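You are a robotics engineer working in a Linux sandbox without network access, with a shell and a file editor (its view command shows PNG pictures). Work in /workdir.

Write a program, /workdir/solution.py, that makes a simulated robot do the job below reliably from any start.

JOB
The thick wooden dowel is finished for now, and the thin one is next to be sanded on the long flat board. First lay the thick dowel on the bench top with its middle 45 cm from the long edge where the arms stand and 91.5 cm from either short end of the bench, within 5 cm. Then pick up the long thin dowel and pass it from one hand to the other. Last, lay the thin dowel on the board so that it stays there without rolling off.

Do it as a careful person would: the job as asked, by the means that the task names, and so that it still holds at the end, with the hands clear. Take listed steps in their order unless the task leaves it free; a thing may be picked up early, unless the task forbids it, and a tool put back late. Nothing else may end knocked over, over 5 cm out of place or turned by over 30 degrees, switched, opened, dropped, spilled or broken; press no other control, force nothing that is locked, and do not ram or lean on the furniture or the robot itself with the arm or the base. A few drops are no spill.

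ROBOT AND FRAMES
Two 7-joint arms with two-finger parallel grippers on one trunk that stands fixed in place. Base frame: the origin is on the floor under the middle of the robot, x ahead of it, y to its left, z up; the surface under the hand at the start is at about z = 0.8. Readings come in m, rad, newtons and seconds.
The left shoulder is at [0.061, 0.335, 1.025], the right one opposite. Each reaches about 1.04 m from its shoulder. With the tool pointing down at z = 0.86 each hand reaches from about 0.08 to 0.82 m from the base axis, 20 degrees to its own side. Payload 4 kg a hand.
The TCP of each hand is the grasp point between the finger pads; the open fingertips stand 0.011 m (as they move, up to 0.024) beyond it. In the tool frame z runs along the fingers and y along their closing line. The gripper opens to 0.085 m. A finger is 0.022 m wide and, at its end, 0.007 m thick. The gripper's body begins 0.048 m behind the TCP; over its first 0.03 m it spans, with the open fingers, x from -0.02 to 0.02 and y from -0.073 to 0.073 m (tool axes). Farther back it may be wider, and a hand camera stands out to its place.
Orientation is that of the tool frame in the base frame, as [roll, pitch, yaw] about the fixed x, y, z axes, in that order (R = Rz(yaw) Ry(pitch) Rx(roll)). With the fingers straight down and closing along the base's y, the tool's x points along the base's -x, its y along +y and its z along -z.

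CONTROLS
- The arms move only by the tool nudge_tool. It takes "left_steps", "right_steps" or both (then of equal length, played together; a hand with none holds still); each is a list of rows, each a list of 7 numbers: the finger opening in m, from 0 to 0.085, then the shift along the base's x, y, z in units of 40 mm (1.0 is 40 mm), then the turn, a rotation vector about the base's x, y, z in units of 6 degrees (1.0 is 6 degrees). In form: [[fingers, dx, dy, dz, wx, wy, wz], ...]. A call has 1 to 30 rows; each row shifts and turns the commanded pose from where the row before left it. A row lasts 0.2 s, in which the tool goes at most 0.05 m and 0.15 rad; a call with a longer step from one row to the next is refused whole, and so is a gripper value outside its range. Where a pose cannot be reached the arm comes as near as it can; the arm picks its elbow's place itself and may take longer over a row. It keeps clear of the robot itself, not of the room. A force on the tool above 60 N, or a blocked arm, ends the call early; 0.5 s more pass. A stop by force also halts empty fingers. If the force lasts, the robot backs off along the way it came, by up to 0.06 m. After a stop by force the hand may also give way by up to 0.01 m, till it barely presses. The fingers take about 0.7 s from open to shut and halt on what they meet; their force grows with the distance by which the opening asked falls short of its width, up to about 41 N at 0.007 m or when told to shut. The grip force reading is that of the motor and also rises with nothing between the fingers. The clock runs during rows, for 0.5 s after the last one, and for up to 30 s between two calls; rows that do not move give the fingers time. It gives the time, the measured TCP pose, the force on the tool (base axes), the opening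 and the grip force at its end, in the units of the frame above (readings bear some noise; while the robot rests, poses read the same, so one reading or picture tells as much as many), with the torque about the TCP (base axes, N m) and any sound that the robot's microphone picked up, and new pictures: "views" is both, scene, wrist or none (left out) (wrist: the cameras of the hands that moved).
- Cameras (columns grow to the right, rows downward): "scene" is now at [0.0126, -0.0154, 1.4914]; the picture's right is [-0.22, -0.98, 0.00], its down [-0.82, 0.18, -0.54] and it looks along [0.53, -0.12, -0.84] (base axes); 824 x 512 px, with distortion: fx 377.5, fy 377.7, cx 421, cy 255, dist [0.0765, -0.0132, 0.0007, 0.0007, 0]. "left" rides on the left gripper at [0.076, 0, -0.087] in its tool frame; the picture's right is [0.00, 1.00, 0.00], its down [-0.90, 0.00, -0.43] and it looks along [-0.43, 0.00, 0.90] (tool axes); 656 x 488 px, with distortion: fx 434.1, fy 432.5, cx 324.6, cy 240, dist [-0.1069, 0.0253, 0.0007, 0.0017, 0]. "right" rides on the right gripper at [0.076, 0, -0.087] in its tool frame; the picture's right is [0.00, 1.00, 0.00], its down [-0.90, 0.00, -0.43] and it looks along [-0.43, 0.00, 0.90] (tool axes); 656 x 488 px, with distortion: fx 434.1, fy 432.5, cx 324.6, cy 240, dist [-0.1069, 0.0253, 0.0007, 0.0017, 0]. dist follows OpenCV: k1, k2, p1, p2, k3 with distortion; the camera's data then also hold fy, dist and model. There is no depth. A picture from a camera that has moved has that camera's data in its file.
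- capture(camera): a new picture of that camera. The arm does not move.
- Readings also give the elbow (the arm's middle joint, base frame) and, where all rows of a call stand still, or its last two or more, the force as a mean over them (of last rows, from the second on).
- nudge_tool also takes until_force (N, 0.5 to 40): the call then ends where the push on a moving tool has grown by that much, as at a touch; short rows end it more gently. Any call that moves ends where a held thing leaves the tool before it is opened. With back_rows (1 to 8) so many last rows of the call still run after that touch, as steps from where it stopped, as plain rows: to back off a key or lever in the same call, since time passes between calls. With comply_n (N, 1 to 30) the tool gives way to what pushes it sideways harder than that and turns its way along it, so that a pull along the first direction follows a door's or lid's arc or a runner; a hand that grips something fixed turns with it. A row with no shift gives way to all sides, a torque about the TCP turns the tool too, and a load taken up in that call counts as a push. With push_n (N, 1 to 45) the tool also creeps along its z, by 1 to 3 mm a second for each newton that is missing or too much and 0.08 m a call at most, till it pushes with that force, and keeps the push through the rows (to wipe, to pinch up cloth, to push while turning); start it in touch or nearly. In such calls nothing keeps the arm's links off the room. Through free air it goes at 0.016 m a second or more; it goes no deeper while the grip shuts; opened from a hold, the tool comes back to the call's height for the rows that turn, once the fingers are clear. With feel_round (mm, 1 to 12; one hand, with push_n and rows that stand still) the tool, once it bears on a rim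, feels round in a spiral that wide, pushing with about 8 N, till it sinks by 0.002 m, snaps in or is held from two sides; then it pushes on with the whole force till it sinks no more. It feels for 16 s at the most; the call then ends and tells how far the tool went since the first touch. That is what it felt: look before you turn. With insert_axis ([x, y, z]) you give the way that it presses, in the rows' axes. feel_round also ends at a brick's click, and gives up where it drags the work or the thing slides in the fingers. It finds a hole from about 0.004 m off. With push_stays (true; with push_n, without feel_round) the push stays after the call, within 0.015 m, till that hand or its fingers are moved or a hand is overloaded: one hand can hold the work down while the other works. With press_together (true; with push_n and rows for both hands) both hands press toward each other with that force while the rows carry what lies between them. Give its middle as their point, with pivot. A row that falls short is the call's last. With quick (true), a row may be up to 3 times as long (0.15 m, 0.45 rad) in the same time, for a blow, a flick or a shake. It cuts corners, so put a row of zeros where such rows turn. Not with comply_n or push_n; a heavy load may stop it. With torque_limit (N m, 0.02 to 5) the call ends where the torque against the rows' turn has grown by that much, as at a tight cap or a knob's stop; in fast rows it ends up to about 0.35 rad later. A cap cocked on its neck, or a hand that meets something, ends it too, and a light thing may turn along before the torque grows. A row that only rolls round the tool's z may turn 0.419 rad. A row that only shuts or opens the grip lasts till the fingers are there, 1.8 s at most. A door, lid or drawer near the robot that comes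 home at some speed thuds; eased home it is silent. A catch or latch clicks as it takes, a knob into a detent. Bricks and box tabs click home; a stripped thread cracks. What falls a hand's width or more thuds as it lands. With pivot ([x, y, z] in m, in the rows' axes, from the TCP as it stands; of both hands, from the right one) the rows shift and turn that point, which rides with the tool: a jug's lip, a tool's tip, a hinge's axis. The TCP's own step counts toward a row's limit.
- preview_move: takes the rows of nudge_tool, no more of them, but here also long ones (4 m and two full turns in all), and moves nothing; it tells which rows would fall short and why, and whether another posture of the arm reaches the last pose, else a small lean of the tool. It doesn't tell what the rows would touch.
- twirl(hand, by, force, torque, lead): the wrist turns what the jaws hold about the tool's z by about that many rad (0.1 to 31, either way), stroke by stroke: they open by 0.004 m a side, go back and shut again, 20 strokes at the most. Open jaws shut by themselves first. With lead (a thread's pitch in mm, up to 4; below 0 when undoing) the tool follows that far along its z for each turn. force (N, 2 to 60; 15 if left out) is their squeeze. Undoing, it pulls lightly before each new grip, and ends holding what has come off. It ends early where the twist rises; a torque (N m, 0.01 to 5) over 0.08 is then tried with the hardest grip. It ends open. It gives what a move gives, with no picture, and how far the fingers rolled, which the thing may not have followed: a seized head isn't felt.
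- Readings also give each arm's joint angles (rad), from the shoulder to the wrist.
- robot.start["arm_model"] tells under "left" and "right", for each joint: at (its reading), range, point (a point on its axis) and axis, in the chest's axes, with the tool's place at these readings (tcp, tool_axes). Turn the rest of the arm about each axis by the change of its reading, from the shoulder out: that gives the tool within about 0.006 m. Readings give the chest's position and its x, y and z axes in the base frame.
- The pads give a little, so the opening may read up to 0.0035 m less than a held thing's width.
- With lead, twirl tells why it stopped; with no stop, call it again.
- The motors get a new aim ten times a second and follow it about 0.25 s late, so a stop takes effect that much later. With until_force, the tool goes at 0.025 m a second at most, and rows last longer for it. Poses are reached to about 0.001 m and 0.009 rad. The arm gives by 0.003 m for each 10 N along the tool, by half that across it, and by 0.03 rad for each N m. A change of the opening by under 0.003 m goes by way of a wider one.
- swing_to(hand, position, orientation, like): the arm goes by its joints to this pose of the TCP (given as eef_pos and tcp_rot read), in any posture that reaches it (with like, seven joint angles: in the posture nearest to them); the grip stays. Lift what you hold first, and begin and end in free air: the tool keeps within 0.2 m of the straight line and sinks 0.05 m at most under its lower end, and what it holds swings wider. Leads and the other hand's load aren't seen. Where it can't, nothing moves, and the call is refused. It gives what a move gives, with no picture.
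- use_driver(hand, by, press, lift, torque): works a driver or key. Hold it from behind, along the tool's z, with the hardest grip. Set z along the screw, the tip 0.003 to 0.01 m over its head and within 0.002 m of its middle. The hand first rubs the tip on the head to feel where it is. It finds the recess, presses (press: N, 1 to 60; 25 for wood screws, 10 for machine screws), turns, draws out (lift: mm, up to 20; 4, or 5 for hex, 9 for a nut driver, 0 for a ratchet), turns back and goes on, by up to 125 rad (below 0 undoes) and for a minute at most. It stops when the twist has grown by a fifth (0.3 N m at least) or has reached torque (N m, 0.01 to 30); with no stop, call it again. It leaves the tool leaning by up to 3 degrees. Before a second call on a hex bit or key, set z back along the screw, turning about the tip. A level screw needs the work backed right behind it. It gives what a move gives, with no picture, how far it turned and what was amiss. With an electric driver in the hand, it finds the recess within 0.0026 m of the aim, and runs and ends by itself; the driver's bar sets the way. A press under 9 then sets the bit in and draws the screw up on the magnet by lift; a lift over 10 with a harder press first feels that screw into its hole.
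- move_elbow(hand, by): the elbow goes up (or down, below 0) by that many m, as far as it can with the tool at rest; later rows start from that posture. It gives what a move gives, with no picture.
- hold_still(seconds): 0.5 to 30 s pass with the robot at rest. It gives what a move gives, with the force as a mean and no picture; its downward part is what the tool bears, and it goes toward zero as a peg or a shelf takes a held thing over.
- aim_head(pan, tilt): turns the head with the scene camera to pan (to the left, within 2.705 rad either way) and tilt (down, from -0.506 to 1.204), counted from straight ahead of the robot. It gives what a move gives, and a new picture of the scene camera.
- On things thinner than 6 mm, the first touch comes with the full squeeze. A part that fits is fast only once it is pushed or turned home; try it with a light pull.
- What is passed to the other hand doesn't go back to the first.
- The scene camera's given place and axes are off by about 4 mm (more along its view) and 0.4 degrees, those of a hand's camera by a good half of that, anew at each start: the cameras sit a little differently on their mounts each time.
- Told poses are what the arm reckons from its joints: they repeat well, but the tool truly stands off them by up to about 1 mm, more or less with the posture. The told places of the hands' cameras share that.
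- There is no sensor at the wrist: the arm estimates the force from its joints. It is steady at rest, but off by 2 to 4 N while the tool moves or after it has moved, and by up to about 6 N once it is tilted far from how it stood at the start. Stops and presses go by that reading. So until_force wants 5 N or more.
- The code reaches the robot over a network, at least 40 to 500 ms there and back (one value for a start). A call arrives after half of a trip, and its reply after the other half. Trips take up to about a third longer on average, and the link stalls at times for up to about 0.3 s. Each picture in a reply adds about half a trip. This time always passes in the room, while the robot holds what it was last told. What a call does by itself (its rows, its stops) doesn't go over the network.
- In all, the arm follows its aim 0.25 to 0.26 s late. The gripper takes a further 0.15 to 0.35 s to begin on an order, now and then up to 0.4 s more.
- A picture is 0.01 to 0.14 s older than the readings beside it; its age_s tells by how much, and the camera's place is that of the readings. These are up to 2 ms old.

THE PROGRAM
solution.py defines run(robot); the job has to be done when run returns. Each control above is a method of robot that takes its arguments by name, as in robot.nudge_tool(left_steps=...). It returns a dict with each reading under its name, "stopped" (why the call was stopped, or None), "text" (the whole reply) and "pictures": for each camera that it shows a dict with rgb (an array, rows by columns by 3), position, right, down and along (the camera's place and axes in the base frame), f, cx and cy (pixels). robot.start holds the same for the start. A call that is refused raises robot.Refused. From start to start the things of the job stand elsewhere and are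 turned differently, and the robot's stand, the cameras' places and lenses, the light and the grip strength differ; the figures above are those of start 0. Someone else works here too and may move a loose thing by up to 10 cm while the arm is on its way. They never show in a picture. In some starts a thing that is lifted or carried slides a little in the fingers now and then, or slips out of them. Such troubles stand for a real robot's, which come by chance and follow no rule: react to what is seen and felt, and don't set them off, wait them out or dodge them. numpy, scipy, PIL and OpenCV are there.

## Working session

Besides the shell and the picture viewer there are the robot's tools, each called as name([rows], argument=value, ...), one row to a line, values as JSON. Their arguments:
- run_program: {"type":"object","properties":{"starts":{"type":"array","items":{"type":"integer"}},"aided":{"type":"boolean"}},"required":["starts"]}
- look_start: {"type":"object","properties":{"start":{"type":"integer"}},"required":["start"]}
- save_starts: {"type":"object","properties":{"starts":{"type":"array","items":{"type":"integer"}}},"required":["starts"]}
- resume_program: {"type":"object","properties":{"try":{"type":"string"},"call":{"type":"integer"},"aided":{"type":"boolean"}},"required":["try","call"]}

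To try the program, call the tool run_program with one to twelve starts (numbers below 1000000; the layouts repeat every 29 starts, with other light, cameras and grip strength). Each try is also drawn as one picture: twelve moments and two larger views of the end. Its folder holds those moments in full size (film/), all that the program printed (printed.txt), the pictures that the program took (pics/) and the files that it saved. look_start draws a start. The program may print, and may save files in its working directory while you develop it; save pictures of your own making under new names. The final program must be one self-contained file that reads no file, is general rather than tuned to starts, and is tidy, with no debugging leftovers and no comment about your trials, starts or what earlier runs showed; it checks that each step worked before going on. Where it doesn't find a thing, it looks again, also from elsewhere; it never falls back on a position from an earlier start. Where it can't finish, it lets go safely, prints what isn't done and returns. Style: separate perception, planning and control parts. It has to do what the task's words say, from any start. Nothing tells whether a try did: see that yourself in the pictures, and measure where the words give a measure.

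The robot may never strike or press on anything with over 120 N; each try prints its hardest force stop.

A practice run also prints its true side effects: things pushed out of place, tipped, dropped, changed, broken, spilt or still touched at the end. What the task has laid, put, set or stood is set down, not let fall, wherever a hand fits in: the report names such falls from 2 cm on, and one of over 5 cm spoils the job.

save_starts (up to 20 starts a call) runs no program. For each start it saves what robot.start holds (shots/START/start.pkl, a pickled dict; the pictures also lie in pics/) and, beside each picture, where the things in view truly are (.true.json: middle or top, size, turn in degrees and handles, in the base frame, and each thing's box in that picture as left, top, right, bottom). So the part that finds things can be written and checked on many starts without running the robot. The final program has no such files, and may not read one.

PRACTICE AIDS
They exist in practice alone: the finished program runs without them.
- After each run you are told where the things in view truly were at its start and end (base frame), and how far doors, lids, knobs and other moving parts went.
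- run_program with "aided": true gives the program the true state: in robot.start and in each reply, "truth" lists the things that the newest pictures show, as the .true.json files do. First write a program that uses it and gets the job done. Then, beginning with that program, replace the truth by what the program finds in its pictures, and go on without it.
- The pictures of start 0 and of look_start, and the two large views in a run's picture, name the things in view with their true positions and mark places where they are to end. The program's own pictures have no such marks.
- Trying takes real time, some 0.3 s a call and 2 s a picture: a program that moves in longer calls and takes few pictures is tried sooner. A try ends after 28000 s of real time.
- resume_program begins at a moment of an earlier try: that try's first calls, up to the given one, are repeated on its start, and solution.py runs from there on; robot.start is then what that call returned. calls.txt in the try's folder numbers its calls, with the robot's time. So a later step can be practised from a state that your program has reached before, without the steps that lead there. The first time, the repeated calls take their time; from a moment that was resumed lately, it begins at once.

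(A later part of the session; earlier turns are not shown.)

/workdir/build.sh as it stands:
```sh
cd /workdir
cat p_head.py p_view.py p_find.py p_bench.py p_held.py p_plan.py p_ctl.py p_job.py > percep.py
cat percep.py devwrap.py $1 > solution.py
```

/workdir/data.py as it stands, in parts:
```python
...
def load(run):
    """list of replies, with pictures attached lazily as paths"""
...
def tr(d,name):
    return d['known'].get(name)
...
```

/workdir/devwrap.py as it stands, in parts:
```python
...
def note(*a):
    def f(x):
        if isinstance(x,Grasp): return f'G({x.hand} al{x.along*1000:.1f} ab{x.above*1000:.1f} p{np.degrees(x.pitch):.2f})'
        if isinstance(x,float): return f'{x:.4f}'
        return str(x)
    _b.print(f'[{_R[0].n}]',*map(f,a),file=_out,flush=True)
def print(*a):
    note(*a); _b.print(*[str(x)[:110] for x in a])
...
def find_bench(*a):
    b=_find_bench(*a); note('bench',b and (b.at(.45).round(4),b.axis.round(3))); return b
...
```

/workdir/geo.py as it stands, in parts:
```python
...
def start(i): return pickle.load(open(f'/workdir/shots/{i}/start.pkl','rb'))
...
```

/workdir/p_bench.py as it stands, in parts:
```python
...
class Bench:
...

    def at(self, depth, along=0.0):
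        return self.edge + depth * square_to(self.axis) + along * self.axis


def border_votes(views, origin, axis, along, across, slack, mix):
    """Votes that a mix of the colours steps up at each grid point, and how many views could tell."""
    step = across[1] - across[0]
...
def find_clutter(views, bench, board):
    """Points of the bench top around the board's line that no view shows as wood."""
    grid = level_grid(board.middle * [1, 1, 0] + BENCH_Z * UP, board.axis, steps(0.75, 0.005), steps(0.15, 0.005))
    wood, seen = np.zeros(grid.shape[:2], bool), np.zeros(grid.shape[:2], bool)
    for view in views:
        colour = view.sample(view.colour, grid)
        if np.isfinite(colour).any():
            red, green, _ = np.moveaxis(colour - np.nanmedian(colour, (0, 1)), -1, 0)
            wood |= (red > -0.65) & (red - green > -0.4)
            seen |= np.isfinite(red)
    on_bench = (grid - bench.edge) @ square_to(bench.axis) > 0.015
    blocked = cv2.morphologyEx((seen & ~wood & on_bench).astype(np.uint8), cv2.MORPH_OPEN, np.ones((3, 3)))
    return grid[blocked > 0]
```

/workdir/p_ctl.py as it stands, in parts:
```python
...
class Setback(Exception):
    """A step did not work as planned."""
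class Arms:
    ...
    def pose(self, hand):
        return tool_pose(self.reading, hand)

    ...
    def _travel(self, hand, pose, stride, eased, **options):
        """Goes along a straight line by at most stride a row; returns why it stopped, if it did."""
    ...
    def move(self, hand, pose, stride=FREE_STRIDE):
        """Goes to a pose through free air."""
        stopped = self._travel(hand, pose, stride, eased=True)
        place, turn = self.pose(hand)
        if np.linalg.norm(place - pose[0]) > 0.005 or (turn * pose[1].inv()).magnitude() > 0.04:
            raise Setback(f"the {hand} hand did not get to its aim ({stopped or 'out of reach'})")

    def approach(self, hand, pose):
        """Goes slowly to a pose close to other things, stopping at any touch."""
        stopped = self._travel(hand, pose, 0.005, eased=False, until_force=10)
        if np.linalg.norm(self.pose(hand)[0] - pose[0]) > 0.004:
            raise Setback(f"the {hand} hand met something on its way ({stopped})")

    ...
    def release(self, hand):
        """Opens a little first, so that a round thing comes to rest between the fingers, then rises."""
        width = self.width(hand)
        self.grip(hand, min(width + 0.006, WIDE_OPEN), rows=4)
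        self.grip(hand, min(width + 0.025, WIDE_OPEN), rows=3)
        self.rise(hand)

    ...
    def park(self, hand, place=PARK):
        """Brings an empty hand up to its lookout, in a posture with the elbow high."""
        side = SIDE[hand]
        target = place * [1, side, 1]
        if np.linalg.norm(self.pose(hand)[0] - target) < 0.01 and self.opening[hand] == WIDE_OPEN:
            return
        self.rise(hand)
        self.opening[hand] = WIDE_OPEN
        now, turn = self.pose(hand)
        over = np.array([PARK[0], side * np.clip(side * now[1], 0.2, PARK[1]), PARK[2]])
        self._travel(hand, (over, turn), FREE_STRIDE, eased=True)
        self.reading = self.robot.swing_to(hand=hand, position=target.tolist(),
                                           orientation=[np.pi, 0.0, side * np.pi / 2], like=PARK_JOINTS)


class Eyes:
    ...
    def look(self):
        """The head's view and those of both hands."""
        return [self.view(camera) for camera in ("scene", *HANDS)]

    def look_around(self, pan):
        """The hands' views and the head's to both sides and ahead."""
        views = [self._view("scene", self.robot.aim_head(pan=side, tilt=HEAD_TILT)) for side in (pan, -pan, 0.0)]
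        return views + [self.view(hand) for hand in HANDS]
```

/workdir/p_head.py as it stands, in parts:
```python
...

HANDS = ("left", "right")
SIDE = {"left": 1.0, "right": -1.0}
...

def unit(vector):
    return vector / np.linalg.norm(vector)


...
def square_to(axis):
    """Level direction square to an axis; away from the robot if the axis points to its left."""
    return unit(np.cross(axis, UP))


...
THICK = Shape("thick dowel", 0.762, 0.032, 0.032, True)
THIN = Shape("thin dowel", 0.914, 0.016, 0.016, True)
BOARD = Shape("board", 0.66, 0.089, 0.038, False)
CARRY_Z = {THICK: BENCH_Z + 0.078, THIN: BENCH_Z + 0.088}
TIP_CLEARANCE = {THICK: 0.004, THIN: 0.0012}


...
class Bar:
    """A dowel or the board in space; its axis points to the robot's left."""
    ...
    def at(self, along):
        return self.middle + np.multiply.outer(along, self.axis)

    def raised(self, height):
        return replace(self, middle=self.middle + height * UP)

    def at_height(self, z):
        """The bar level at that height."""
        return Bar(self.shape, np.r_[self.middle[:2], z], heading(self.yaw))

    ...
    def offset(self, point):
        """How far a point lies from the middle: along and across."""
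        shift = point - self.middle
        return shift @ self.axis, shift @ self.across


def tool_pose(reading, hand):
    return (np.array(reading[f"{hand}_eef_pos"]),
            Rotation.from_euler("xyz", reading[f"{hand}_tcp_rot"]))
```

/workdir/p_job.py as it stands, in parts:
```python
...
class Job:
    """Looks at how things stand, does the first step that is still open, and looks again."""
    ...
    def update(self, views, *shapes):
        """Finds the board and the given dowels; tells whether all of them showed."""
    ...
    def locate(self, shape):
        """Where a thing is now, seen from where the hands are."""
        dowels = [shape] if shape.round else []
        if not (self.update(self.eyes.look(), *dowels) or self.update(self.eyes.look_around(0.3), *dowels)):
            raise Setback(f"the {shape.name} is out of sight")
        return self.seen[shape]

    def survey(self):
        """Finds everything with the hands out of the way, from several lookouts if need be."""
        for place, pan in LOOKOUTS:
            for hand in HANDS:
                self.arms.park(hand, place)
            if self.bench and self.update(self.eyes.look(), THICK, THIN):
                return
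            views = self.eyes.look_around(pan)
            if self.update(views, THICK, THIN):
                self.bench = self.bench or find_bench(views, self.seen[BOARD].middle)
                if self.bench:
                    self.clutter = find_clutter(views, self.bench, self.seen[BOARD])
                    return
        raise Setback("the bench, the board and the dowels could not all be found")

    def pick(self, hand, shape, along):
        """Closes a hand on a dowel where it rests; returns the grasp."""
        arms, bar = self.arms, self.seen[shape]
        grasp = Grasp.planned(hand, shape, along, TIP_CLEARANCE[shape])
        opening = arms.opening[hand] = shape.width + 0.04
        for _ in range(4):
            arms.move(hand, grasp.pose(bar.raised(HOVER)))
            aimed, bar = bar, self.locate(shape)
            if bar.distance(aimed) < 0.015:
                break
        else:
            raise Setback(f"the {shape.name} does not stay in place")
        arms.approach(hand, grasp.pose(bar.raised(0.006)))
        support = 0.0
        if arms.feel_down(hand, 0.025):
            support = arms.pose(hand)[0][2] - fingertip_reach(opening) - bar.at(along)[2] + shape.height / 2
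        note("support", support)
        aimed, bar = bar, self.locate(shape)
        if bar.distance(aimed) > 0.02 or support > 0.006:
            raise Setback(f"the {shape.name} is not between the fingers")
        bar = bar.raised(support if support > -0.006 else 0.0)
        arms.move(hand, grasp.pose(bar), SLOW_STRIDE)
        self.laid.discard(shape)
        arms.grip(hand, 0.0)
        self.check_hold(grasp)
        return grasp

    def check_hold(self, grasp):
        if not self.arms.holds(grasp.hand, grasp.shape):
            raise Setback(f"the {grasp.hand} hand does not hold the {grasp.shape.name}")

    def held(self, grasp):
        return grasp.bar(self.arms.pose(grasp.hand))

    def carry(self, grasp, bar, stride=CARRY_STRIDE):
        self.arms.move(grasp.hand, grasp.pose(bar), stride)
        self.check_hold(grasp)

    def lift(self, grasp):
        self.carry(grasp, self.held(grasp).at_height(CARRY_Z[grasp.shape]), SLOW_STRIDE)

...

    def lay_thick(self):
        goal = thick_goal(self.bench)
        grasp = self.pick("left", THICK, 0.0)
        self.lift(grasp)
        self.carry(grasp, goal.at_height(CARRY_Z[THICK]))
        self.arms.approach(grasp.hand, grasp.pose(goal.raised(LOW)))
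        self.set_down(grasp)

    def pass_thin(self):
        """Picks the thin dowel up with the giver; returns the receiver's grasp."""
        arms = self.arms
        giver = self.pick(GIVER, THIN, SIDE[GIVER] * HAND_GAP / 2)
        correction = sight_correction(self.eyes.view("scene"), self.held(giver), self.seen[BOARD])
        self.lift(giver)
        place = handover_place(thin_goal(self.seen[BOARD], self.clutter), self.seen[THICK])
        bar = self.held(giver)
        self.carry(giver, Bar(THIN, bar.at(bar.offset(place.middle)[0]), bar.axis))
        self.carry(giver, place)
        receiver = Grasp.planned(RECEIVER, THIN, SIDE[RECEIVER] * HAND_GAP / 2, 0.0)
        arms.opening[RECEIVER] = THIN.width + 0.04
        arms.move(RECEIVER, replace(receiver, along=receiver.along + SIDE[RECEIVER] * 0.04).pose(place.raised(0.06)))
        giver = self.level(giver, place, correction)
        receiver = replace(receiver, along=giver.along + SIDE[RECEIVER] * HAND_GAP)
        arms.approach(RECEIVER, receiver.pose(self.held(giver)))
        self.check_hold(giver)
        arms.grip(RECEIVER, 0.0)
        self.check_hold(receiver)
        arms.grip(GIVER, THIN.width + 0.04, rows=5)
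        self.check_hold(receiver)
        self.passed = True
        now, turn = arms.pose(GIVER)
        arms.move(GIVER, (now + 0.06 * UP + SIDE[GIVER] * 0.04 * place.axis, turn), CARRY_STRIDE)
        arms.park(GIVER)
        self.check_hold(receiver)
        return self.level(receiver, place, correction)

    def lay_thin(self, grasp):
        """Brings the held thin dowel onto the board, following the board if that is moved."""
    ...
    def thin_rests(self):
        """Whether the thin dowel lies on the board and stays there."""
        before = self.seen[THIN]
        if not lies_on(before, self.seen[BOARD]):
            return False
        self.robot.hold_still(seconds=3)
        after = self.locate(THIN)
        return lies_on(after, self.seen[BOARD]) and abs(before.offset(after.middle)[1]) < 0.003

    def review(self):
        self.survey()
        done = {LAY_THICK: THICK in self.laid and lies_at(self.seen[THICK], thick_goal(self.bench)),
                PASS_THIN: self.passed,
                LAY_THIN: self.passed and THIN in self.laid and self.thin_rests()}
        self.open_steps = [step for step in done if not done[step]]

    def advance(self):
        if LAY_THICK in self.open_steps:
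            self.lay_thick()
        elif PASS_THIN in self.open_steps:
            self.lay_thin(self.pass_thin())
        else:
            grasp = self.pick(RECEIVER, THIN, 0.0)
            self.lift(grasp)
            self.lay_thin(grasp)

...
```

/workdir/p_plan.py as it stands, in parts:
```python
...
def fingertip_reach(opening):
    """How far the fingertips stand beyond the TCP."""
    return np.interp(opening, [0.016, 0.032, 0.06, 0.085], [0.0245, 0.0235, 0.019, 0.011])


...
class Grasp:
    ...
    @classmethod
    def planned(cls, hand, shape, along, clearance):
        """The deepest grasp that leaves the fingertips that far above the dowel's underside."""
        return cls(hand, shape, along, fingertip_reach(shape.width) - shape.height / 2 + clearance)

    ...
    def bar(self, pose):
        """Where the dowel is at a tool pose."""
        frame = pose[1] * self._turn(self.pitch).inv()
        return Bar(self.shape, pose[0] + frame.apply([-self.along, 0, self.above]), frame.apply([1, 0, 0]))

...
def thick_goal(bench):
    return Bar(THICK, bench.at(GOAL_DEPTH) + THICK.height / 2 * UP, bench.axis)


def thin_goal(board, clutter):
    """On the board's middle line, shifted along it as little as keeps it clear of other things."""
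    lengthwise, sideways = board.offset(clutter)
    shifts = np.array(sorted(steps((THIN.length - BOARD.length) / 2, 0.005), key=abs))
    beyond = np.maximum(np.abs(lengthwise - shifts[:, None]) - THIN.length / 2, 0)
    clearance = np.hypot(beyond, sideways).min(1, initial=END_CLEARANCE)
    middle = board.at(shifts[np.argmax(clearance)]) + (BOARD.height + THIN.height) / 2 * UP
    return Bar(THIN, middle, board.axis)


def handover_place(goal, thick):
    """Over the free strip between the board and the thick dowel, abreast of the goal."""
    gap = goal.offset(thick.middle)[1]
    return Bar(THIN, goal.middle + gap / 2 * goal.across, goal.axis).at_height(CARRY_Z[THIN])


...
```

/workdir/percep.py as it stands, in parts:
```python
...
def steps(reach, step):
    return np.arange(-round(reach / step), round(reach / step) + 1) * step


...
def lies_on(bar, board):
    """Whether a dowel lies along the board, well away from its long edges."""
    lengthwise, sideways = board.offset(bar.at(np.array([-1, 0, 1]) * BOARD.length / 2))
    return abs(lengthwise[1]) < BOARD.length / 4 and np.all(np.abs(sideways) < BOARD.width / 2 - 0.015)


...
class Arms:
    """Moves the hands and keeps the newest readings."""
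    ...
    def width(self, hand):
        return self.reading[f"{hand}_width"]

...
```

```bash
cd /workdir && mkdir -p old && cp p_*.py old/ && python - <<'E'
import re
def sub(f,a,b):
    s=open(f).read(); assert s.count(a)==1,(f,a,s.count(a)); open(f,'w').write(s.replace(a,b))

s=open('p_head.py').read()
i,j=s.index('HANDS = ('),s.index('\n\ndef unit')
s=s[:i]+'''# The robot. Places are those of the left arm; the right one mirrors them.
HANDS = ("left", "right")
SIDE = {"left": 1.0, "right": -1.0}
UP = np.array([0.0, 0.0, 1.0])
SHOULDER = np.array([0.061, 0.335, 1.025])
ARM_LENGTH, HAND_LENGTH = 0.72, 0.3  # shoulder to wrist with some bend left, wrist to TCP
WIDE_OPEN = 0.085

# The task.
BENCH_Z = 0.8
BENCH_LENGTH = 2 * 0.915
GOAL_DEPTH = 0.45  # of the thick dowel, from the bench's near edge
GIVER, RECEIVER = "right", "left"
LAY_THICK = "lay the thick dowel at its place on the bench"
PASS_THIN = "pass the thin dowel from one hand to the other"
LAY_THIN = "lay the thin dowel on the board"
MAX_ROUNDS = 16

# Perception. Colours are logarithms of red, green and blue.
WORK_CENTRE = np.array([0.55, 0.0, BENCH_Z])  # middle of the area that is searched
EDGE_CONTRAST = 0.16  # step in paleness at the edge of bare wood
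WARMER = np.array([1.0, 0.0, -1.0]) / 0.15  # colour step from the floor mat to the bench
REDDER = np.array([1.0, 0.0, -0.4]) / 0.25  # colour step from the floor to the bench
ROW = 0.004  # spacing of the samples along a bar
MIN_SHARE = 0.3  # of a bar's length that must show for it to count as found
HEAD_TILT = 0.98
PARK = np.array([0.44, 0.42, 1.2])  # where a hand waits, its camera over the work
PARK_JOINTS = [-0.24, 0.2, 0.0, 1.13, 0.0, 1.8, -1.34]
LOOKOUTS = [(PARK, 0.4), (np.array([0.55, 0.3, 1.2]), 0.65),  # place of the hands, pan of the head
            (np.array([0.36, 0.5, 1.2]), 0.25)]

# Motion.
FREE_STRIDE, CARRY_STRIDE, SLOW_STRIDE = 0.045, 0.022, 0.012  # longest step of a row
CLEAR_Z = 0.95  # an empty hand is clear of the work from here up
HOVER, LOW = 0.09, 0.016  # heights of the last look before a grasp and before setting down
HAND_GAP = 0.122  # between the two hands on the thin dowel
FINGER_ROOM = 0.022  # gap that a finger needs beside a dowel
HAND_ROOM = 0.18  # between a grasp and other things that stand on the bench
END_CLEARANCE = 0.055  # between the thin dowel on the board and such things
'''+s[j:]
open('p_head.py','w').write(s)
sub('p_head.py','''CARRY_Z = {THICK: BENCH_Z + 0.078, THIN: BENCH_Z + 0.088}
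TIP_CLEARANCE = {THICK: 0.004, THIN: 0.0012}
''','''CARRY_Z = {THICK: BENCH_Z + 0.078, THIN: BENCH_Z + 0.088}  # just enough to clear the board
TIP_CLEARANCE = {THICK: 0.004, THIN: 0.0012}  # of the fingertips over what bears the dowel
''')
sub('p_head.py','''    def at_height(self, z):''','''    def shifted(self, sideways):
        return replace(self, middle=self.middle + sideways * self.across)

    def at_height(self, z):''')
sub('p_head.py','''        return shift @ self.axis, shift @ self.across
''','''        return shift @ self.axis, shift @ self.across

    def gap(self, points):
        """Level distance of points from its outline; below zero inside it."""
        lengthwise, sideways = self.offset(points)
        beyond = np.abs(lengthwise) - self.shape.length / 2
        beside = np.abs(sideways) - self.shape.width / 2
        return np.where(beyond > 0, np.hypot(beyond, np.maximum(beside, 0)), beside)
''')
sub('p_bench.py','''        return self.edge + depth * square_to(self.axis) + along * self.axis
''','''        return self.edge + depth * square_to(self.axis)

    def depth(self, points):
        return (points - self.edge) @ square_to(self.axis)
''')
sub('p_bench.py','def at(self, depth, along=0.0):','def at(self, depth):')
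sub('p_bench.py','''    on_bench = (grid - bench.edge) @ square_to(bench.axis) > 0.015
    blocked = cv2.morphologyEx((seen & ~wood & on_bench).astype(np.uint8), cv2.MORPH_OPEN, np.ones((3, 3)))
    return grid[blocked > 0]''','''    blocked = seen & ~wood & (bench.depth(grid) > 0.015)
    return grid[cv2.morphologyEx(blocked.astype(np.uint8), cv2.MORPH_OPEN, np.ones((3, 3))) > 0]''')
sub('p_plan.py','''    return Bar(THIN, goal.middle + gap / 2 * goal.across, goal.axis).at_height(CARRY_Z[THIN])
''','''    return goal.shifted(gap / 2).at_height(CARRY_Z[THIN])


def clearance(dowel, other):
    """Narrowest gap between a dowel and another bar."""
    return other.gap(dowel.at(steps(dowel.shape.length / 2, ROW))).min() - dowel.shape.width / 2


def neighbours(dowel, things):
    return [thing for shape, thing in things.items() if shape is not dowel.shape]


def finger_room(dowel, along, things):
    """Gap between a dowel and the nearest thing beside it, where the fingers would sit."""
    points = dowel.at(along + np.array([-0.015, 0.0, 0.015]))
    underside = points[1, 2] - dowel.shape.height / 2
    gaps = [other.gap(points).min() for other in neighbours(dowel, things)
            if other.middle[2] + other.shape.height / 2 > underside + 0.005]
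    return min(gaps, default=np.inf) - dowel.shape.width / 2


def free_spot(dowel, things, clutter, hands):
    """One of the hands and the spot nearest to a dowel's middle where it has room; or None."""
    for along in sorted(steps(dowel.shape.length / 2 - 0.03, 0.01), key=abs):
        point = dowel.at(along)
        if (finger_room(dowel, along, things) > FINGER_ROOM + 0.01
                and np.all(np.linalg.norm(clutter - point, axis=1) > HAND_ROOM)):
            for hand in hands:
                if SIDE[hand] * point[1] > -0.15:
                    return hand, along
    return None


def way_out(dowel, things, bench, wanted):
    """The least sideways shift of a dowel after which wanted holds, into nothing else; or None."""
    others = neighbours(dowel, things)
    limits = [min(clearance(dowel, other), 0.005) - 0.003 for other in others]
    shifts = []
    for side in (1, -1):
        for shift in side * np.arange(0.02, 0.2, 0.01):
            moved = dowel.shifted(shift)
            if (not 0.05 < bench.depth(moved.middle) < GOAL_DEPTH + 0.07
                    or any(clearance(moved, other) < limit for other, limit in zip(others, limits))):
                break
            if wanted(moved):
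                shifts.append(shift)
                break
    return min(shifts, key=abs, default=None)


def ways_to_make_room(shape, along, things, bench):
    """Shifts (dowel, how far) that each help to take this dowel and lay it; None if none is needed."""
    dowel, other = things[shape], things[THIN if shape is THICK else THICK]
    if finger_room(dowel, along, things) < FINGER_ROOM:
        aims = [(dowel, lambda moved: finger_room(moved, along, things) > 2 * FINGER_ROOM),
                (other, lambda moved: moved.gap(dowel.at(along)) > max(0.1, other.gap(dowel.at(along)) + 0.04))]
    elif shape is THICK and clearance(other, thick_goal(bench)) < FINGER_ROOM:
        aims = [(other, lambda moved: clearance(moved, thick_goal(bench)) > 2 * FINGER_ROOM)]
    else:
        return None
    ways = [(bar, way_out(bar, things, bench, wanted)) for bar, wanted in aims]
    return [(bar, shift) for bar, shift in ways if shift is not None]
''')
sub('p_plan.py','''    clearance = np.hypot(beyond, sideways).min(1, initial=END_CLEARANCE)
    middle = board.at(shifts[np.argmax(clearance)])''','''    room = np.hypot(beyond, sideways).min(1, initial=END_CLEARANCE)
    middle = board.at(shifts[np.argmax(room)])''')
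sub('p_plan.py','''    def planned(cls, hand, shape, along, clearance):
        """The deepest grasp that leaves the fingertips that far above the dowel's underside."""
        return cls(hand, shape, along, fingertip_reach(shape.width) - shape.height / 2 + clearance)''','''    def planned(cls, hand, shape, along, tip_height):
        """The grasp that has the fingertips that far above the dowel's underside."""
        return cls(hand, shape, along, fingertip_reach(shape.width) - shape.height / 2 + tip_height)''')

sub('p_ctl.py','''        self.reading = self.robot.swing_to(hand=hand, position=target.tolist(),
                                           orientation=[np.pi, 0.0, side * np.pi / 2], like=PARK_JOINTS)
''','''        angles = [np.pi, 0.0, side * np.pi / 2]
        try:
            self.reading = self.robot.swing_to(hand=hand, position=target.tolist(),
                                               orientation=angles, like=PARK_JOINTS)
        except self.robot.Refused:
            self._travel(hand, (target, Rotation.from_euler("xyz", angles)), FREE_STRIDE, eased=True)
''')

sub('p_job.py','''            if self.bench and self.update(self.eyes.look(), THICK, THIN):
                return
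            views = self.eyes.look_around(pan)
            if self.update(views, THICK, THIN):
                self.bench = self.bench or find_bench(views, self.seen[BOARD].middle)
                if self.bench:
                    self.clutter = find_clutter(views, self.bench, self.seen[BOARD])
                    return
''','''            views = self.eyes.look_around(pan)
            if self.update(views, THICK, THIN):
                self.bench = self.bench or find_bench(views, self.seen[BOARD].middle)
                if self.bench:
                    self.clutter = find_clutter(views, self.bench, self.seen[BOARD])
                    return
''')
sub('p_job.py','''        opening = arms.opening[hand] = shape.width + 0.04
        for _ in range(4):''','''        arms.opening[hand] = shape.width + 0.04
        for _ in range(4):''')
sub('p_job.py','''        arms.approach(hand, grasp.pose(bar.raised(0.006)))
''','''        room = finger_room(bar, along, self.seen)
        if room < FINGER_ROOM - 0.004:
            raise Setback(f"the fingers have no room beside the {shape.name}")
        opening = arms.opening[hand] = shape.width + 2 * np.clip(room - 0.018, 0.006, 0.02)
        arms.approach(hand, grasp.pose(bar.raised(0.006)))
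''')
sub('p_job.py','''        self.arms.move(grasp.hand, grasp.pose(bar), stride)
        self.check_hold(grasp)
''','''        try:
            self.arms.move(grasp.hand, grasp.pose(bar), stride)
        finally:
            self.check_hold(grasp)
''')
sub('p_job.py','''    def lay_thick(self):
        goal = thick_goal(self.bench)
        grasp = self.pick("left", THICK, 0.0)
        self.lift(grasp)
        self.carry(grasp, goal.at_height(CARRY_Z[THICK]))
''','''    def make_room(self, ways):
        """Draws a dowel sideways over the bench, in the first of these ways that a hand can take."""
        for dowel, shift in ways:
            hands = [RECEIVER] if dowel.shape is THIN and self.passed else [GIVER, RECEIVER]
            spot = free_spot(dowel, self.seen, self.clutter, hands)
            if spot:
                hand, along = spot
                grasp = self.pick(hand, dowel.shape, along)
                self.arms.approach(hand, grasp.pose(self.held(grasp).shifted(shift).raised(0.001)))
                self.seen[dowel.shape] = self.held(grasp)
                self.arms.release(hand)
                return
        raise Setback("no way was found to make room between the things")

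    def lay_thick(self):
        """Takes the thick dowel to its place, or back if the thin one has come in the way."""
        goal = thick_goal(self.bench)
        grasp = self.pick("left", THICK, 0.0)
        origin = self.held(grasp)
        self.lift(grasp)
        self.carry(grasp, goal.at_height(CARRY_Z[THICK]))
        if self.update(self.eyes.look(), THIN) and clearance(self.seen[THIN], goal) < FINGER_ROOM / 2:
            goal = origin
            self.carry(grasp, goal.at_height(CARRY_Z[THICK]))
''')
sub('p_job.py','''    def pass_thin(self):''','''    def pass_thin(self, along):''')
sub('p_job.py','''self.pick(GIVER, THIN, SIDE[GIVER] * HAND_GAP / 2)''','''self.pick(GIVER, THIN, along)''')
sub('p_job.py','''        if LAY_THICK in self.open_steps:
            self.lay_thick()
        elif PASS_THIN in self.open_steps:
            self.lay_thin(self.pass_thin())
        else:
            grasp = self.pick(RECEIVER, THIN, 0.0)
''','''        """Does the first open step, or makes the room that it needs."""
        step = self.open_steps[0]
        along = SIDE[GIVER] * HAND_GAP / 2 if step == PASS_THIN else 0.0
        ways = ways_to_make_room(THICK if step == LAY_THICK else THIN, along, self.seen, self.bench)
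        if ways is not None:
            self.make_room(ways)
        elif step == LAY_THICK:
            self.lay_thick()
        elif step == PASS_THIN:
            self.lay_thin(self.pass_thin(along))
        else:
            grasp = self.pick(RECEIVER, THIN, along)
''')
E
grep -n "bench.at\|\.at(GOAL" p_*.py devwrap.py
python - <<'E'
import json,glob,numpy as np,os
os.chdir('/workdir')
out={}
for s in range(29):
    T={}
    for f in glob.glob(f'shots/{s}/**/*.true.json',recursive=True):
        d=json.load(open(f)); d=d if isinstance(d,list) else d.get('things',d)
        for t in d: T[t['name']]=t
    out[s]=T['thin dowel']['centre'][:2]+T['thick four-spot dowel']['centre'][:2]
open('layouts2.txt','w').write(str(out))
from data import *
for r in sorted(glob.glob('runs/008*')):
    L=load(r); v=np.array(tr(L[0],N)['centre'][:2]+tr(L[0],K)['centre'][:2])
    k=min(out,key=lambda s:np.linalg.norm(v-out[s])); print(r,k,np.linalg.norm(v-out[k]))
E
```

```text
p_plan.py:58:    return Bar(THICK, bench.at(GOAL_DEPTH) + THICK.height / 2 * UP, bench.axis)
runs/008_start58 0 0.0
runs/008_start59 1 0.0
runs/008_start60 2 0.0
runs/008_start61 3 0.0
runs/008_start62 4 0.0
```

```bash
cd /workdir && python - <<'E'
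def sub(f,a,b):
    s=open(f).read(); assert s.count(a)==1,(f,a,s.count(a)); open(f,'w').write(s.replace(a,b))
sub('p_job.py','''        before = self.seen[THIN]
        if not lies_on(before, self.seen[BOARD]):
            return False
        self.robot.hold_still(seconds=3)
''','''        if not lies_on(self.seen[THIN], self.seen[BOARD]):
            return False
        before = self.locate(THIN)
        self.robot.hold_still(seconds=3)
''')
E
cat > mkinj.py <<'E'
"""python mkinj.py "{layout:[(suffix,share),...]}" ["{layout:(depth of thin, hide)}"] ["{layout:(dx,dy)}"]"""
import sys
plan=sys.argv[1]; pre=sys.argv[2] if len(sys.argv)>2 else '{}'; fake=sys.argv[3] if len(sys.argv)>3 else '{}'
open('inj.py','w').write(f'''
_LAY={open('layouts2.txt').read()}
_PLAN={plan}; _PRE={pre}; _FAKE={fake}
_mv=Arms._travel; _S={{}}
def _stack():
    fr=_sys._getframe(1); st=[]
    while fr: st.append(fr.f_code.co_name); fr=fr.f_back
    return '/'.join(st[::-1])
def _key(robot):
    if 'k' not in _S:
        T={{t['name']:t for t in robot.start['truth']}}; v=np.array(T['thin dowel']['centre'][:2]+T['thick four-spot dowel']['centre'][:2])
        _S['k']=min(_LAY,key=lambda s:np.linalg.norm(v-_LAY[s])); _S['todo']=list(_PLAN.get(_S['k'],[])); note('plan',_S['k'],_S['todo'],_PRE.get(_S['k']),_FAKE.get(_S['k']))
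    return _S['k']
def _travel(self,hand,pose,stride,eased,**o):
    _key(self.robot)
    if _S['todo'] and _stack().endswith(_S['todo'][0][0]+'/move/_travel'):
        share=_S['todo'].pop(0)[1]; w=self.width(hand); real=self.robot
        class Drop:
            def nudge_tool(s,**kw):
                rows=np.array(kw[hand+'_steps']); d=np.cumsum(np.linalg.norm(rows[:,1:4],axis=1)); k=min(np.searchsorted(d,share*d[-1]),len(rows)-1)
                rows[k:,0]=w+.006
                real.nudge_tool(**{{hand+'_steps':rows[:k+3].tolist()}})
                r=real.nudge_tool(**{{hand+'_steps':[[0,0,0,0,0,0,0]]*2}}); note('injected drop'); return r
        self.robot=Drop()
        try: return _mv(self,hand,pose,stride,eased,**o)
        finally: self.robot=real
    return _mv(self,hand,pose,stride,eased,**o)
Arms._travel=_travel
_adv=Job.advance
def advance(self):
    k=_key(self.robot)
    if k in _PRE and 'pre' not in _S:
        _S['pre']=1; depth,hide=_PRE[k]; old=self.seen[THIN]
        self.make_room([(old,depth-self.bench.depth(old.middle))]); note('pre-moved'); self.review()
        if hide: self.seen[THIN]=old
    if k in _FAKE:
        sh=THICK if self.open_steps[0]==LAY_THICK else THIN
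        if sh not in _S: _S[sh]=1; self.seen[sh]=replace(self.seen[sh],middle=self.seen[sh].middle+np.r_[_FAKE[k],0]); note('faked')
    return _adv(self)
Job.advance=advance
_mr=Job.make_room
def make_room(self,ways):
    note('make room',[(b.shape.name,round(float(s),3)) for b,s in ways]); return _mr(self,ways)
Job.make_room=make_room
''')
E
python mkinj.py "{1:[('lay_thin/carry',.6)],5:[('lay_thin/carry',.68)],9:[('lay_thick/carry',.55)],15:[('lay_thick/carry',.42)]}" "{25:(.45,False),3:(.44,True)}" && sh build.sh inj.py && python -c "import solution"
```

```text
(no output)
```

run_program(starts=[1,5,9,15,25,3], aided=true)

```text
start 1: the program ran to its end; ended at 221 s after 134 calls; force stops 0; side effects: none; picture: runs/009_start1/film.png
truly, at the start (base frame, m): thick four-spot dowel middle [0.316, 0.078, 0.854], turned 92.0 degrees; bench top top [0.54, 0.045, 0.8], turned 90.0 degrees; thin dowel middle [0.51, -0.082, 0.808], turned -91.0 degrees; backer board top top [0.331, -0.032, 0.838], turned 93.0 degrees; backer board middle [0.331, -0.032, 0.819], turned 93.0 degrees; pencil middle [0.465, 0.5, 0.804], turned 114.0 degrees; drill speed switch middle [0.407, -0.572, 1.028], slid to 0.0 (shut 0.0, open 0.014); cordless drill middle [0.399, -0.558, 0.936], turned -62.0 degrees; coarse sanding block middle [0.57, 0.59, 0.816], turned 102.0 degrees
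truly, at the end (base frame, m): thick four-spot dowel middle [0.699, 0.043, 0.816], turned 90.0 degrees; bench top top [0.54, 0.045, 0.8], turned 90.0 degrees; thin dowel middle [0.329, -0.024, 0.846], turned -87.0 degrees; backer board top top [0.331, -0.032, 0.838], turned 93.0 degrees; drill speed switch middle [0.407, -0.572, 1.028], slid to 0.0 (shut 0.0, open 0.014); drill direction switch middle [0.401, -0.55, 0.962], slid to 0.006 (shut -0.006, open 0.006); cordless drill middle [0.399, -0.558, 0.936], turned -62.0 degrees; drill chuck middle [0.456, -0.665, 0.996], turned to 0.0 degrees (shut 0.0, open 360.0); battery pack middle [0.398, -0.556, 0.823], turned -62.0 degrees; pencil middle [0.465, 0.5, 0.804], turned 114.0 degrees; tape measure middle [0.34, 0.62, 0.833], turned 110.0 degrees; coarse sanding block middle [0.57, 0.59, 0.816], turned 102.0 degrees
truly, parts that move: drill speed switch slides from 0 (shut) to 14 (open) mm: 0 at the start, 0 to 0 on the way, 0 at the end; drill chuck turns from 0 (shut) to 360 (open) degrees: 0 at the start, 0 to 0 on the way, 0 at the end; drill direction switch slides from -6 (shut) to 6 (open) mm: 6 at the start, 6 to 6 on the way, 6 at the end
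Setback: the left hand does not hold the thin dowel
The job is done.

start 5: the program ran to its end; ended at 214 s after 133 calls; force stops 0; side effects: none; picture: runs/009_start5/film.png
truly, at the start (base frame, m): thick four-spot dowel middle [0.266, 0.078, 0.854], turned 92.0 degrees; bench top top [0.49, 0.045, 0.8], turned 90.0 degrees; thin dowel middle [0.484, -0.11, 0.808], turned -97.0 degrees; backer board top top [0.281, -0.032, 0.838], turned 93.0 degrees; pencil middle [0.415, 0.5, 0.804], turned 114.0 degrees; backer board middle [0.281, -0.032, 0.819], turned 93.0 degrees; cordless drill middle [0.349, -0.558, 0.936], turned -62.0 degrees; drill speed switch middle [0.357, -0.572, 1.028], slid to 0.0 (shut 0.0, open 0.014); battery pack middle [0.348, -0.556, 0.823], turned -62.0 degrees; coarse sanding block middle [0.52, 0.59, 0.816], turned 102.0 degrees; spare bar clamp middle [0.663, -0.638, 0.811], turned -80.0 degrees; spare bar clamp release lever middle [0.596, -0.574, 0.81], turned to -0.0 degrees (shut 0.0, open 22.0); spare bar clamp trigger middle [0.569, -0.609, 0.811], turned to -0.0 degrees (shut 0.0, open 24.0); drill chuck middle [0.406, -0.665, 0.996], turned to 0.0 degrees (shut 0.0, open 360.0)
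truly, at the end (base frame, m): thick four-spot dowel middle [0.648, 0.056, 0.816], turned 90.0 degrees; bench top top [0.49, 0.045, 0.8], turned 90.0 degrees; thin dowel middle [0.283, -0.013, 0.846], turned -87.0 degrees; backer board top top [0.281, -0.032, 0.838], turned 93.0 degrees; drill speed switch middle [0.357, -0.572, 1.028], slid to 0.0 (shut 0.0, open 0.014); cordless drill middle [0.349, -0.558, 0.936], turned -62.0 degrees; drill chuck middle [0.406, -0.665, 0.996], turned to 0.0 degrees (shut 0.0, open 360.0); pencil middle [0.415, 0.5, 0.804], turned 114.0 degrees; battery pack middle [0.348, -0.556, 0.823], turned -62.0 degrees; coarse sanding block middle [0.52, 0.59, 0.816], turned 102.0 degrees; tape measure middle [0.29, 0.62, 0.833], turned 110.0 degrees; spare bar clamp release lever middle [0.596, -0.574, 0.81], turned to -0.0 degrees (shut 0.0, open 22.0)
truly, parts that move: drill speed switch slides from 0 (shut) to 14 (open) mm: 0 at the start, 0 to 0 on the way, 0 at the end; spare bar clamp release lever turns from 0 (shut) to 22 (open) degrees: -0 at the start, -0 to -0 on the way, -0 at the end; spare bar clamp trigger turns from 0 (shut) to 24 (open) degrees: -0 at the start, -0 to -0 on the way, -0 at the end; drill chuck turns from 0 (shut) to 360 (open) degrees: 0 at the start, 0 to 0 on the way, 0 at the end
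Setback: the left hand does not hold the thin dowel
Setback: the thin dowel is not between the fingers
The job is done.

start 9: the program ran to its end; ended at 281 s after 135 calls; force stops 0; side effects: pencil was pushed out of place; picture: runs/009_start9/film.png
truly, at the start (base frame, m): thick four-spot dowel middle [0.316, 0.078, 0.854], turned 92.0 degrees; bench top top [0.54, 0.045, 0.8], turned 90.0 degrees; thin dowel middle [0.578, -0.074, 0.808], turned 96.0 degrees; backer board top top [0.331, -0.032, 0.838], turned 93.0 degrees; backer board middle [0.331, -0.032, 0.819], turned 93.0 degrees; pencil middle [0.465, 0.5, 0.804], turned 114.0 degrees; coarse sanding block middle [0.57, 0.59, 0.816], turned 102.0 degrees; tape measure middle [0.34, 0.62, 0.833], turned 110.0 degrees; cordless drill middle [0.399, -0.558, 0.936], turned -62.0 degrees; drill speed switch middle [0.407, -0.572, 1.028], slid to 0.0 (shut 0.0, open 0.014)
truly, at the end (base frame, m): thick four-spot dowel middle [0.698, 0.052, 0.816], turned 90.0 degrees; bench top top [0.54, 0.045, 0.8], turned 90.0 degrees; thin dowel middle [0.327, -0.012, 0.846], turned 93.0 degrees; backer board top top [0.331, -0.032, 0.838], turned 93.0 degrees; drill speed switch middle [0.407, -0.572, 1.028], slid to 0.0 (shut 0.0, open 0.014); cordless drill middle [0.399, -0.558, 0.936], turned -62.0 degrees; drill chuck middle [0.456, -0.665, 0.996], turned to 0.0 degrees (shut 0.0, open 360.0); battery pack middle [0.398, -0.556, 0.823], turned -62.0 degrees; pencil middle [0.492, 0.502, 0.804], turned 168.0 degrees; tape measure middle [0.34, 0.62, 0.833], turned 110.0 degrees; coarse sanding block middle [0.57, 0.59, 0.816], turned 102.0 degrees
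truly, parts that move: drill speed switch slides from 0 (shut) to 14 (open) mm: 0 at the start, 0 to 0 on the way, 0 at the end; drill chuck turns from 0 (shut) to 360 (open) degrees: 0 at the start, 0 to 0 on the way, 0 at the end; spare bar clamp release lever turns from 0 (shut) to 22 (open) degrees: -0 at the start, -0 to -0 on the way, -0 at the end
Setback: the left hand does not hold the thick dowel
The job is done.

start 15: the program ran to its end; ended at 247 s after 151 calls; force stops 0; side effects: none; picture: runs/009_start15/film.png
truly, at the start (base frame, m): thick four-spot dowel middle [0.216, 0.128, 0.854], turned 92.0 degrees; bench top top [0.44, 0.095, 0.8], turned 90.0 degrees; thin dowel middle [0.408, -0.024, 0.808], turned 88.0 degrees; backer board top top [0.231, 0.018, 0.838], turned 93.0 degrees; pencil middle [0.365, 0.55, 0.804], turned 114.0 degrees; coarse sanding block middle [0.47, 0.64, 0.816], turned 102.0 degrees; backer board middle [0.231, 0.018, 0.819], turned 93.0 degrees; fine sanding block middle [0.6, 0.68, 0.816], turned 82.0 degrees
truly, at the end (base frame, m): thick four-spot dowel middle [0.593, 0.1, 0.816], turned 91.0 degrees; bench top top [0.44, 0.095, 0.8], turned 90.0 degrees; thin dowel middle [0.235, 0.049, 0.846], turned 93.0 degrees; backer board top top [0.231, 0.018, 0.838], turned 93.0 degrees; drill speed switch middle [0.307, -0.522, 1.028], slid to 0.0 (shut 0.0, open 0.014); drill direction switch middle [0.301, -0.5, 0.962], slid to 0.006 (shut -0.006, open 0.006); drill chuck middle [0.356, -0.615, 0.996], turned to 0.0 degrees (shut 0.0, open 360.0); cordless drill middle [0.299, -0.508, 0.936], turned -62.0 degrees; battery pack middle [0.298, -0.506, 0.823], turned -62.0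 degrees; spare bar clamp release lever middle [0.545, -0.525, 0.81], turned to -0.0 degrees (shut 0.0, open 22.0); spare bar clamp trigger middle [0.518, -0.559, 0.811], turned to -0.0 degrees (shut 0.0, open 24.0); pencil middle [0.365, 0.55, 0.804], turned 114.0 degrees; spare bar clamp middle [0.613, -0.588, 0.811], turned -80.0 degrees; spare bar clamp sliding jaw middle [0.566, -0.572, 0.811], slid to 0.035 (shut 0.0, open 0.155); coarse sanding block middle [0.47, 0.64, 0.816], turned 102.0 degrees
truly, parts that move: spare bar clamp release lever turns from 0 (shut) to 22 (open) degrees: -0 at the start, -0 to -0 on the way, -0 at the end; spare bar clamp trigger turns from 0 (shut) to 24 (open) degrees: -0 at the start, -0 to -0 on the way, -0 at the end; spare bar clamp sliding jaw slides from 0 (shut) to 155 (open) mm: 35 at the start, 35 to 35 on the way, 35 at the end; drill speed switch slides from 0 (shut) to 14 (open) mm: 0 at the start, 0 to 0 on the way, 0 at the end; drill chuck turns from 0 (shut) to 360 (open) degrees: 0 at the start, 0 to 0 on the way, 0 at the end; drill direction switch slides from -6 (shut) to 6 (open) mm: 6 at the start, 6 to 6 on the way, 6 at the end
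Setback: the left hand does not hold the thick dowel
Setback: the thick dowel is not between the fingers
The job is done.

start 25: the program ran to its end; ended at 241 s after 135 calls; force stops 0; side effects: none; picture: runs/009_start25/film.png
truly, at the start (base frame, m): thick four-spot dowel middle [0.316, 0.028, 0.854], turned 92.0 degrees; bench top top [0.54, -0.005, 0.8], turned 90.0 degrees; thin dowel middle [0.59, -0.155, 0.808], turned -95.0 degrees; backer board top top [0.331, -0.082, 0.838], turned 93.0 degrees; backer board middle [0.331, -0.082, 0.819], turned 93.0 degrees; drill speed switch middle [0.407, -0.622, 1.028], slid to 0.0 (shut 0.0, open 0.014); cordless drill middle [0.399, -0.608, 0.936], turned -62.0 degrees; pencil middle [0.465, 0.45, 0.804], turned 114.0 degrees; battery pack middle [0.398, -0.606, 0.823], turned -62.0 degrees; coarse sanding block middle [0.57, 0.54, 0.816], turned 102.0 degrees
truly, at the end (base frame, m): thick four-spot dowel middle [0.706, -0.013, 0.816], turned 90.0 degrees; bench top top [0.54, -0.005, 0.8], turned 90.0 degrees; thin dowel middle [0.333, -0.07, 0.846], turned -87.0 degrees; backer board top top [0.331, -0.082, 0.838], turned 93.0 degrees; drill speed switch middle [0.407, -0.622, 1.028], slid to 0.0 (shut 0.0, open 0.014); cordless drill middle [0.399, -0.608, 0.936], turned -62.0 degrees; drill chuck middle [0.456, -0.715, 0.996], turned to 0.0 degrees (shut 0.0, open 360.0); pencil middle [0.465, 0.45, 0.804], turned 114.0 degrees; tape measure middle [0.34, 0.57, 0.833], turned 110.0 degrees; battery pack middle [0.398, -0.606, 0.823], turned -62.0 degrees; coarse sanding block middle [0.57, 0.54, 0.816], turned 102.0 degrees
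truly, parts that move: drill speed switch slides from 0 (shut) to 14 (open) mm: 0 at the start, 0 to 0 on the way, 0 at the end; drill chuck turns from 0 (shut) to 360 (open) degrees: 0 at the start, 0 to 0 on the way, 0 at the end; spare bar clamp release lever turns from 0 (shut) to 22 (open) degrees: -0 at the start, -0 to -0 on the way, -0 at the end; spare bar clamp trigger turns from 0 (shut) to 24 (open) degrees: -0 at the start, -0 to -0 on the way, -0 at the end
The job is done.

start 3: the program ran to its end; ended at 443 s after 244 calls; force stops 0; side effects: none; picture: runs/009_start3/film.png
truly, at the start (base frame, m): thick four-spot dowel middle [0.216, 0.128, 0.854], turned 92.0 degrees; bench top top [0.44, 0.095, 0.8], turned 90.0 degrees; thin dowel middle [0.45, -0.005, 0.808], turned 85.0 degrees; backer board top top [0.231, 0.018, 0.838], turned 93.0 degrees; backer board middle [0.231, 0.018, 0.819], turned 93.0 degrees; pencil middle [0.365, 0.55, 0.804], turned 114.0 degrees; cordless drill middle [0.299, -0.508, 0.936], turned -62.0 degrees; drill speed switch middle [0.307, -0.522, 1.028], slid to 0.0 (shut 0.0, open 0.014); coarse sanding block middle [0.47, 0.64, 0.816], turned 102.0 degrees
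truly, at the end (base frame, m): thick four-spot dowel middle [0.598, 0.083, 0.816], turned 90.0 degrees; bench top top [0.44, 0.095, 0.8], turned 90.0 degrees; thin dowel middle [0.233, 0.027, 0.846], turned 93.0 degrees; backer board top top [0.231, 0.018, 0.838], turned 93.0 degrees; drill speed switch middle [0.307, -0.522, 1.028], slid to 0.0 (shut 0.0, open 0.014); drill direction switch middle [0.302, -0.5, 0.962], slid to 0.006 (shut -0.006, open 0.006); drill chuck middle [0.356, -0.615, 0.996], turned to 0.0 degrees (shut 0.0, open 360.0); cordless drill middle [0.299, -0.508, 0.936], turned -62.0 degrees; battery pack middle [0.298, -0.506, 0.823], turned -62.0 degrees; spare bar clamp release lever middle [0.546, -0.524, 0.81], turned to -0.0 degrees (shut 0.0, open 22.0); spare bar clamp trigger middle [0.519, -0.559, 0.811], turned to -0.0 degrees (shut 0.0, open 24.0); pencil middle [0.365, 0.55, 0.804], turned 114.0 degrees; spare bar clamp middle [0.613, -0.588, 0.811], turned -80.0 degrees; spare bar clamp sliding jaw middle [0.566, -0.571, 0.811], slid to 0.035 (shut 0.0, open 0.155); coarse sanding block middle [0.47, 0.64, 0.816], turned 102.0 degrees
truly, parts that move: drill speed switch slides from 0 (shut) to 14 (open) mm: 0 at the start, 0 to 0 on the way, 0 at the end; drill chuck turns from 0 (shut) to 360 (open) degrees: 0 at the start, 0 to 0 on the way, 0 at the end; spare bar clamp release lever turns from 0 (shut) to 22 (open) degrees: -0 at the start, -0 to -0 on the way, -0 at the end; spare bar clamp trigger turns from 0 (shut) to 24 (open) degrees: -0 at the start, -0 to -0 on the way, -0 at the end; spare bar clamp sliding jaw slides from 0 (shut) to 155 (open) mm: 35 at the start, 35 to 35 on the way, 35 at the end; drill direction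 switch slides from -6 (shut) to 6 (open) mm: 6 at the start, 6 to 6 on the way, 6 at the end
The job is done.
```

```bash
cd /workdir && python rep.py runs/009_start{1,5,9,15,25,3} | cut -c1-900
```

```text
== runs/009_start1 grip 29.3 t 220.9 min elbow z 1.162 1.3509 q7 -2.674 -2.147
   worst {'board': [4.1, -2.3, 0.0, 0.3], 'thick dowel': [5.7, -1.2, 0.0, 0.5], 'thin dowel': [8.0, -1.1, 0.0, 0.4]}
   [0] plan 1 [('lay_thin/carry', 0.6)] None None | [15] support -0.0002 | [44] support 0.0013 | [55] level G(right al-57.0 ab16.3 p-0.04) | [63] level G(left al67.1 ab17.3 p-0.17) | [66] injected drop | [66] Setback: the left hand does not hold the thin dowel | [74] make room [('thin dowel', 0.04), ('thick dowel', 0.05)] | [80] support 0.0000 | [102] support -0.0000 | [134] The job is done.
== runs/009_start5 grip 32.4 t 213.6 min elbow z 1.243 1.365 q7 -2.765 -2.29
   worst {'board': [7.9, 4.7, 0.0, 0.3], 'thick dowel': [6.6, 4.1, 0.0, 0.7], 'thin dowel': [-37.3, 23.1, -38.0, 0.8]}
   [0] plan 5 [('lay_thin/carry', 0.68)] None None | [15] support 0.0000 | [25] found thin dowel [0.4867, -0.0937, 0.808, 83.75, 0.0] err [16.5  0.7  0.   0.8] advance/advance/lay_thick/look/view | [43] support 0.0003 | [54] level G(right al-55.0 ab17.3 p0.04) | [62] level G(left al69.0 ab16.2 p-0.06) | [65] injected drop | [65] Setback: the left hand does not hold the thin dowel | [73] found thin dowel [0.346, -0.0281, 0.808, 92.81, 0.0] err [-17.3  23.1 -38.   -0.2] review/survey/look_around/view | [73] make room [('thin dowel', 0.04), ('thick dowel', 0.05)] | [77] found thin dowel [0.3466, -0.0481, 0.808, 92.79, 0.0] err [-37.3  22.7 -38.   -0.2] advance/advance/make_room/make_room/pick/locate/look/view | [81] found thin dowel [0.3465, -0.0481, 0.808, 92.79, 0.0] err [-37.3  22.6 -38.   -0.2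] advance/advance/make_room/make_room/pick/locate/look/view | [83] support 0.0000 | [86] Setbac
   moved 82 advance/advance/make_room/make_room/pick/approach thin dowel [ 0.322 -0.012  0.846] [0.438 0.013 0.808] -71.0 140
== runs/009_start9 grip 31.5 t 279.4 min elbow z 1.1931 1.3119 q7 -2.623 -2.091
   worst {'board': [6.2, -4.1, 0.0, 0.4], 'thick dowel': [5.3, -2.3, 0.0, -0.5], 'thin dowel': [6.5, -3.5, 0.0, -0.5]}
   [0] plan 9 [('lay_thick/carry', 0.55)] None None | [15] support 0.0002 | [23] injected drop | [23] Setback: the left hand does not hold the thick dowel | [31] make room [('thick dowel', 0.03), ('thin dowel', 0.05)] | [37] support 0.0002 | [60] support 0.0005 | [89] support 0.0001 | [100] level G(right al-59.0 ab16.7 p-0.04) | [108] level G(left al63.0 ab16.5 p0.05) | [135] The job is done.
   moved 23 advance/advance/lay_thick/carry/move/nudge_tool thick four-spot dowel [0.452 0.059 0.816] [0.399 0.054 0.816] 96.0 50
== runs/009_start15 grip 21.5 t 246.2 min elbow z 1.2938 1.3729 q7 -2.8 -2.447
   worst {'board': [-5.8, 5.0, 0.0, 1.1], 'thick dowel': [24.1, 4.9, 0.0, 1.5], 'thin dowel': [8.0, 3.0, 0.0, 0.7]}
   [0] plan 15 [('lay_thick/carry', 0.42)] None None | [15] support 0.0002 | [18] found thick dowel [0.2174, 0.1358, 0.854, 93.52, 0.0] err [7.7 1.7 0.  1.5] advance/advance/lay_thick/pick/locate/look/view | [23] injected drop | [23] Setback: the left hand does not hold the thick dowel | [31] make room [('thick dowel', 0.04), ('thin dowel', 0.04)] | [37] support 0.0003 | [40] found thick dowel [0.2923, 0.1263, 0.816, 93.65, 0.0] err [24.1  4.6  0.   0.7] advance/advance/make_room/make_room/pick/locate/look/view | [40] Setback: the thick dowel is not between the fingers | [48] make room [('thick dowel', 0.04), ('thin dowel', 0.05)] | [54] support -0.0000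 | [76] support 0.0003 | [105] support -0.0000 | [116] level G(right al-59.0 ab18.9 p-0.02) | [124] level G(left al63.0 ab16.5 p-0.14) | [151] The job is done.
   moved 23 advance/advance/lay_thick/carry/move/nudge_tool thick four-spot dowel [0.335 0.104 0.816] [0.289 0.102 0.816] 93.0 9
== runs/009_start25 grip 37.8 t 240.4 min elbow z 1.153 1.2351 q7 -2.69 -2.056
   worst {'board': [-8.8, 2.9, 0.0, 0.5], 'thick dowel': [1.9, 3.4, 0.0, 0.5], 'thin dowel': [-10.0, 3.2, 0.0, 0.4]}
   [0] plan 25 [] (0.45, False) None | [9] make room [('thin dowel', 0.108)] | [15] support 0.0003 | [24] pre-moved | [32] make room [('thin dowel', -0.12)] | [38] support 0.0005 | [60] support 0.0003 | [89] support 0.0003 | [100] level G(right al-57.0 ab17.4 p-0.13) | [108] level G(left al65.1 ab16.1 p-0.27) | [135] The job is done.
== runs/009_start3 grip 44.4 t 441.6 min elbow z 1.285 1.272 q7 -2.871 -2.557
   worst {'board': [6.2, 3.0, 0.0, 0.9], 'thick dowel': [6.3, 1.3, 0.0, 1.1], 'thin dowel': [5.9, 3.0, 0.0, 0.9]}
   [0] plan 3 [] (0.44, True) None | [9] found thick dowel None review/survey/look_around/view | [18] found thick dowel None review/survey/look_around/view | [27] make room [('thin dowel', 0.138)] | [33] support 0.0001 | [42] pre-moved | [52] found thick dowel None advance/review/survey/look_around/view | [61] found thick dowel None advance/review/survey/look_around/view | [76] support -0.0003 | [102] found thick dowel None review/survey/look_around/view | [111] found thick dowel None review/survey/look_around/view | [120] make room [('thin dowel', -0.1)] | [126] support 0.0001 | [144] found thick dowel None review/survey/look_around/view | [153] found thick dowel None review/survey/look_around/view | [168] support 0.0000 | [198] support -0.0000 | [209] level G(right al-61.0 ab17.8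 p0.04) | [217] level G(left al61.0 ab17.8 p0.01) | [244] The job is done.
```

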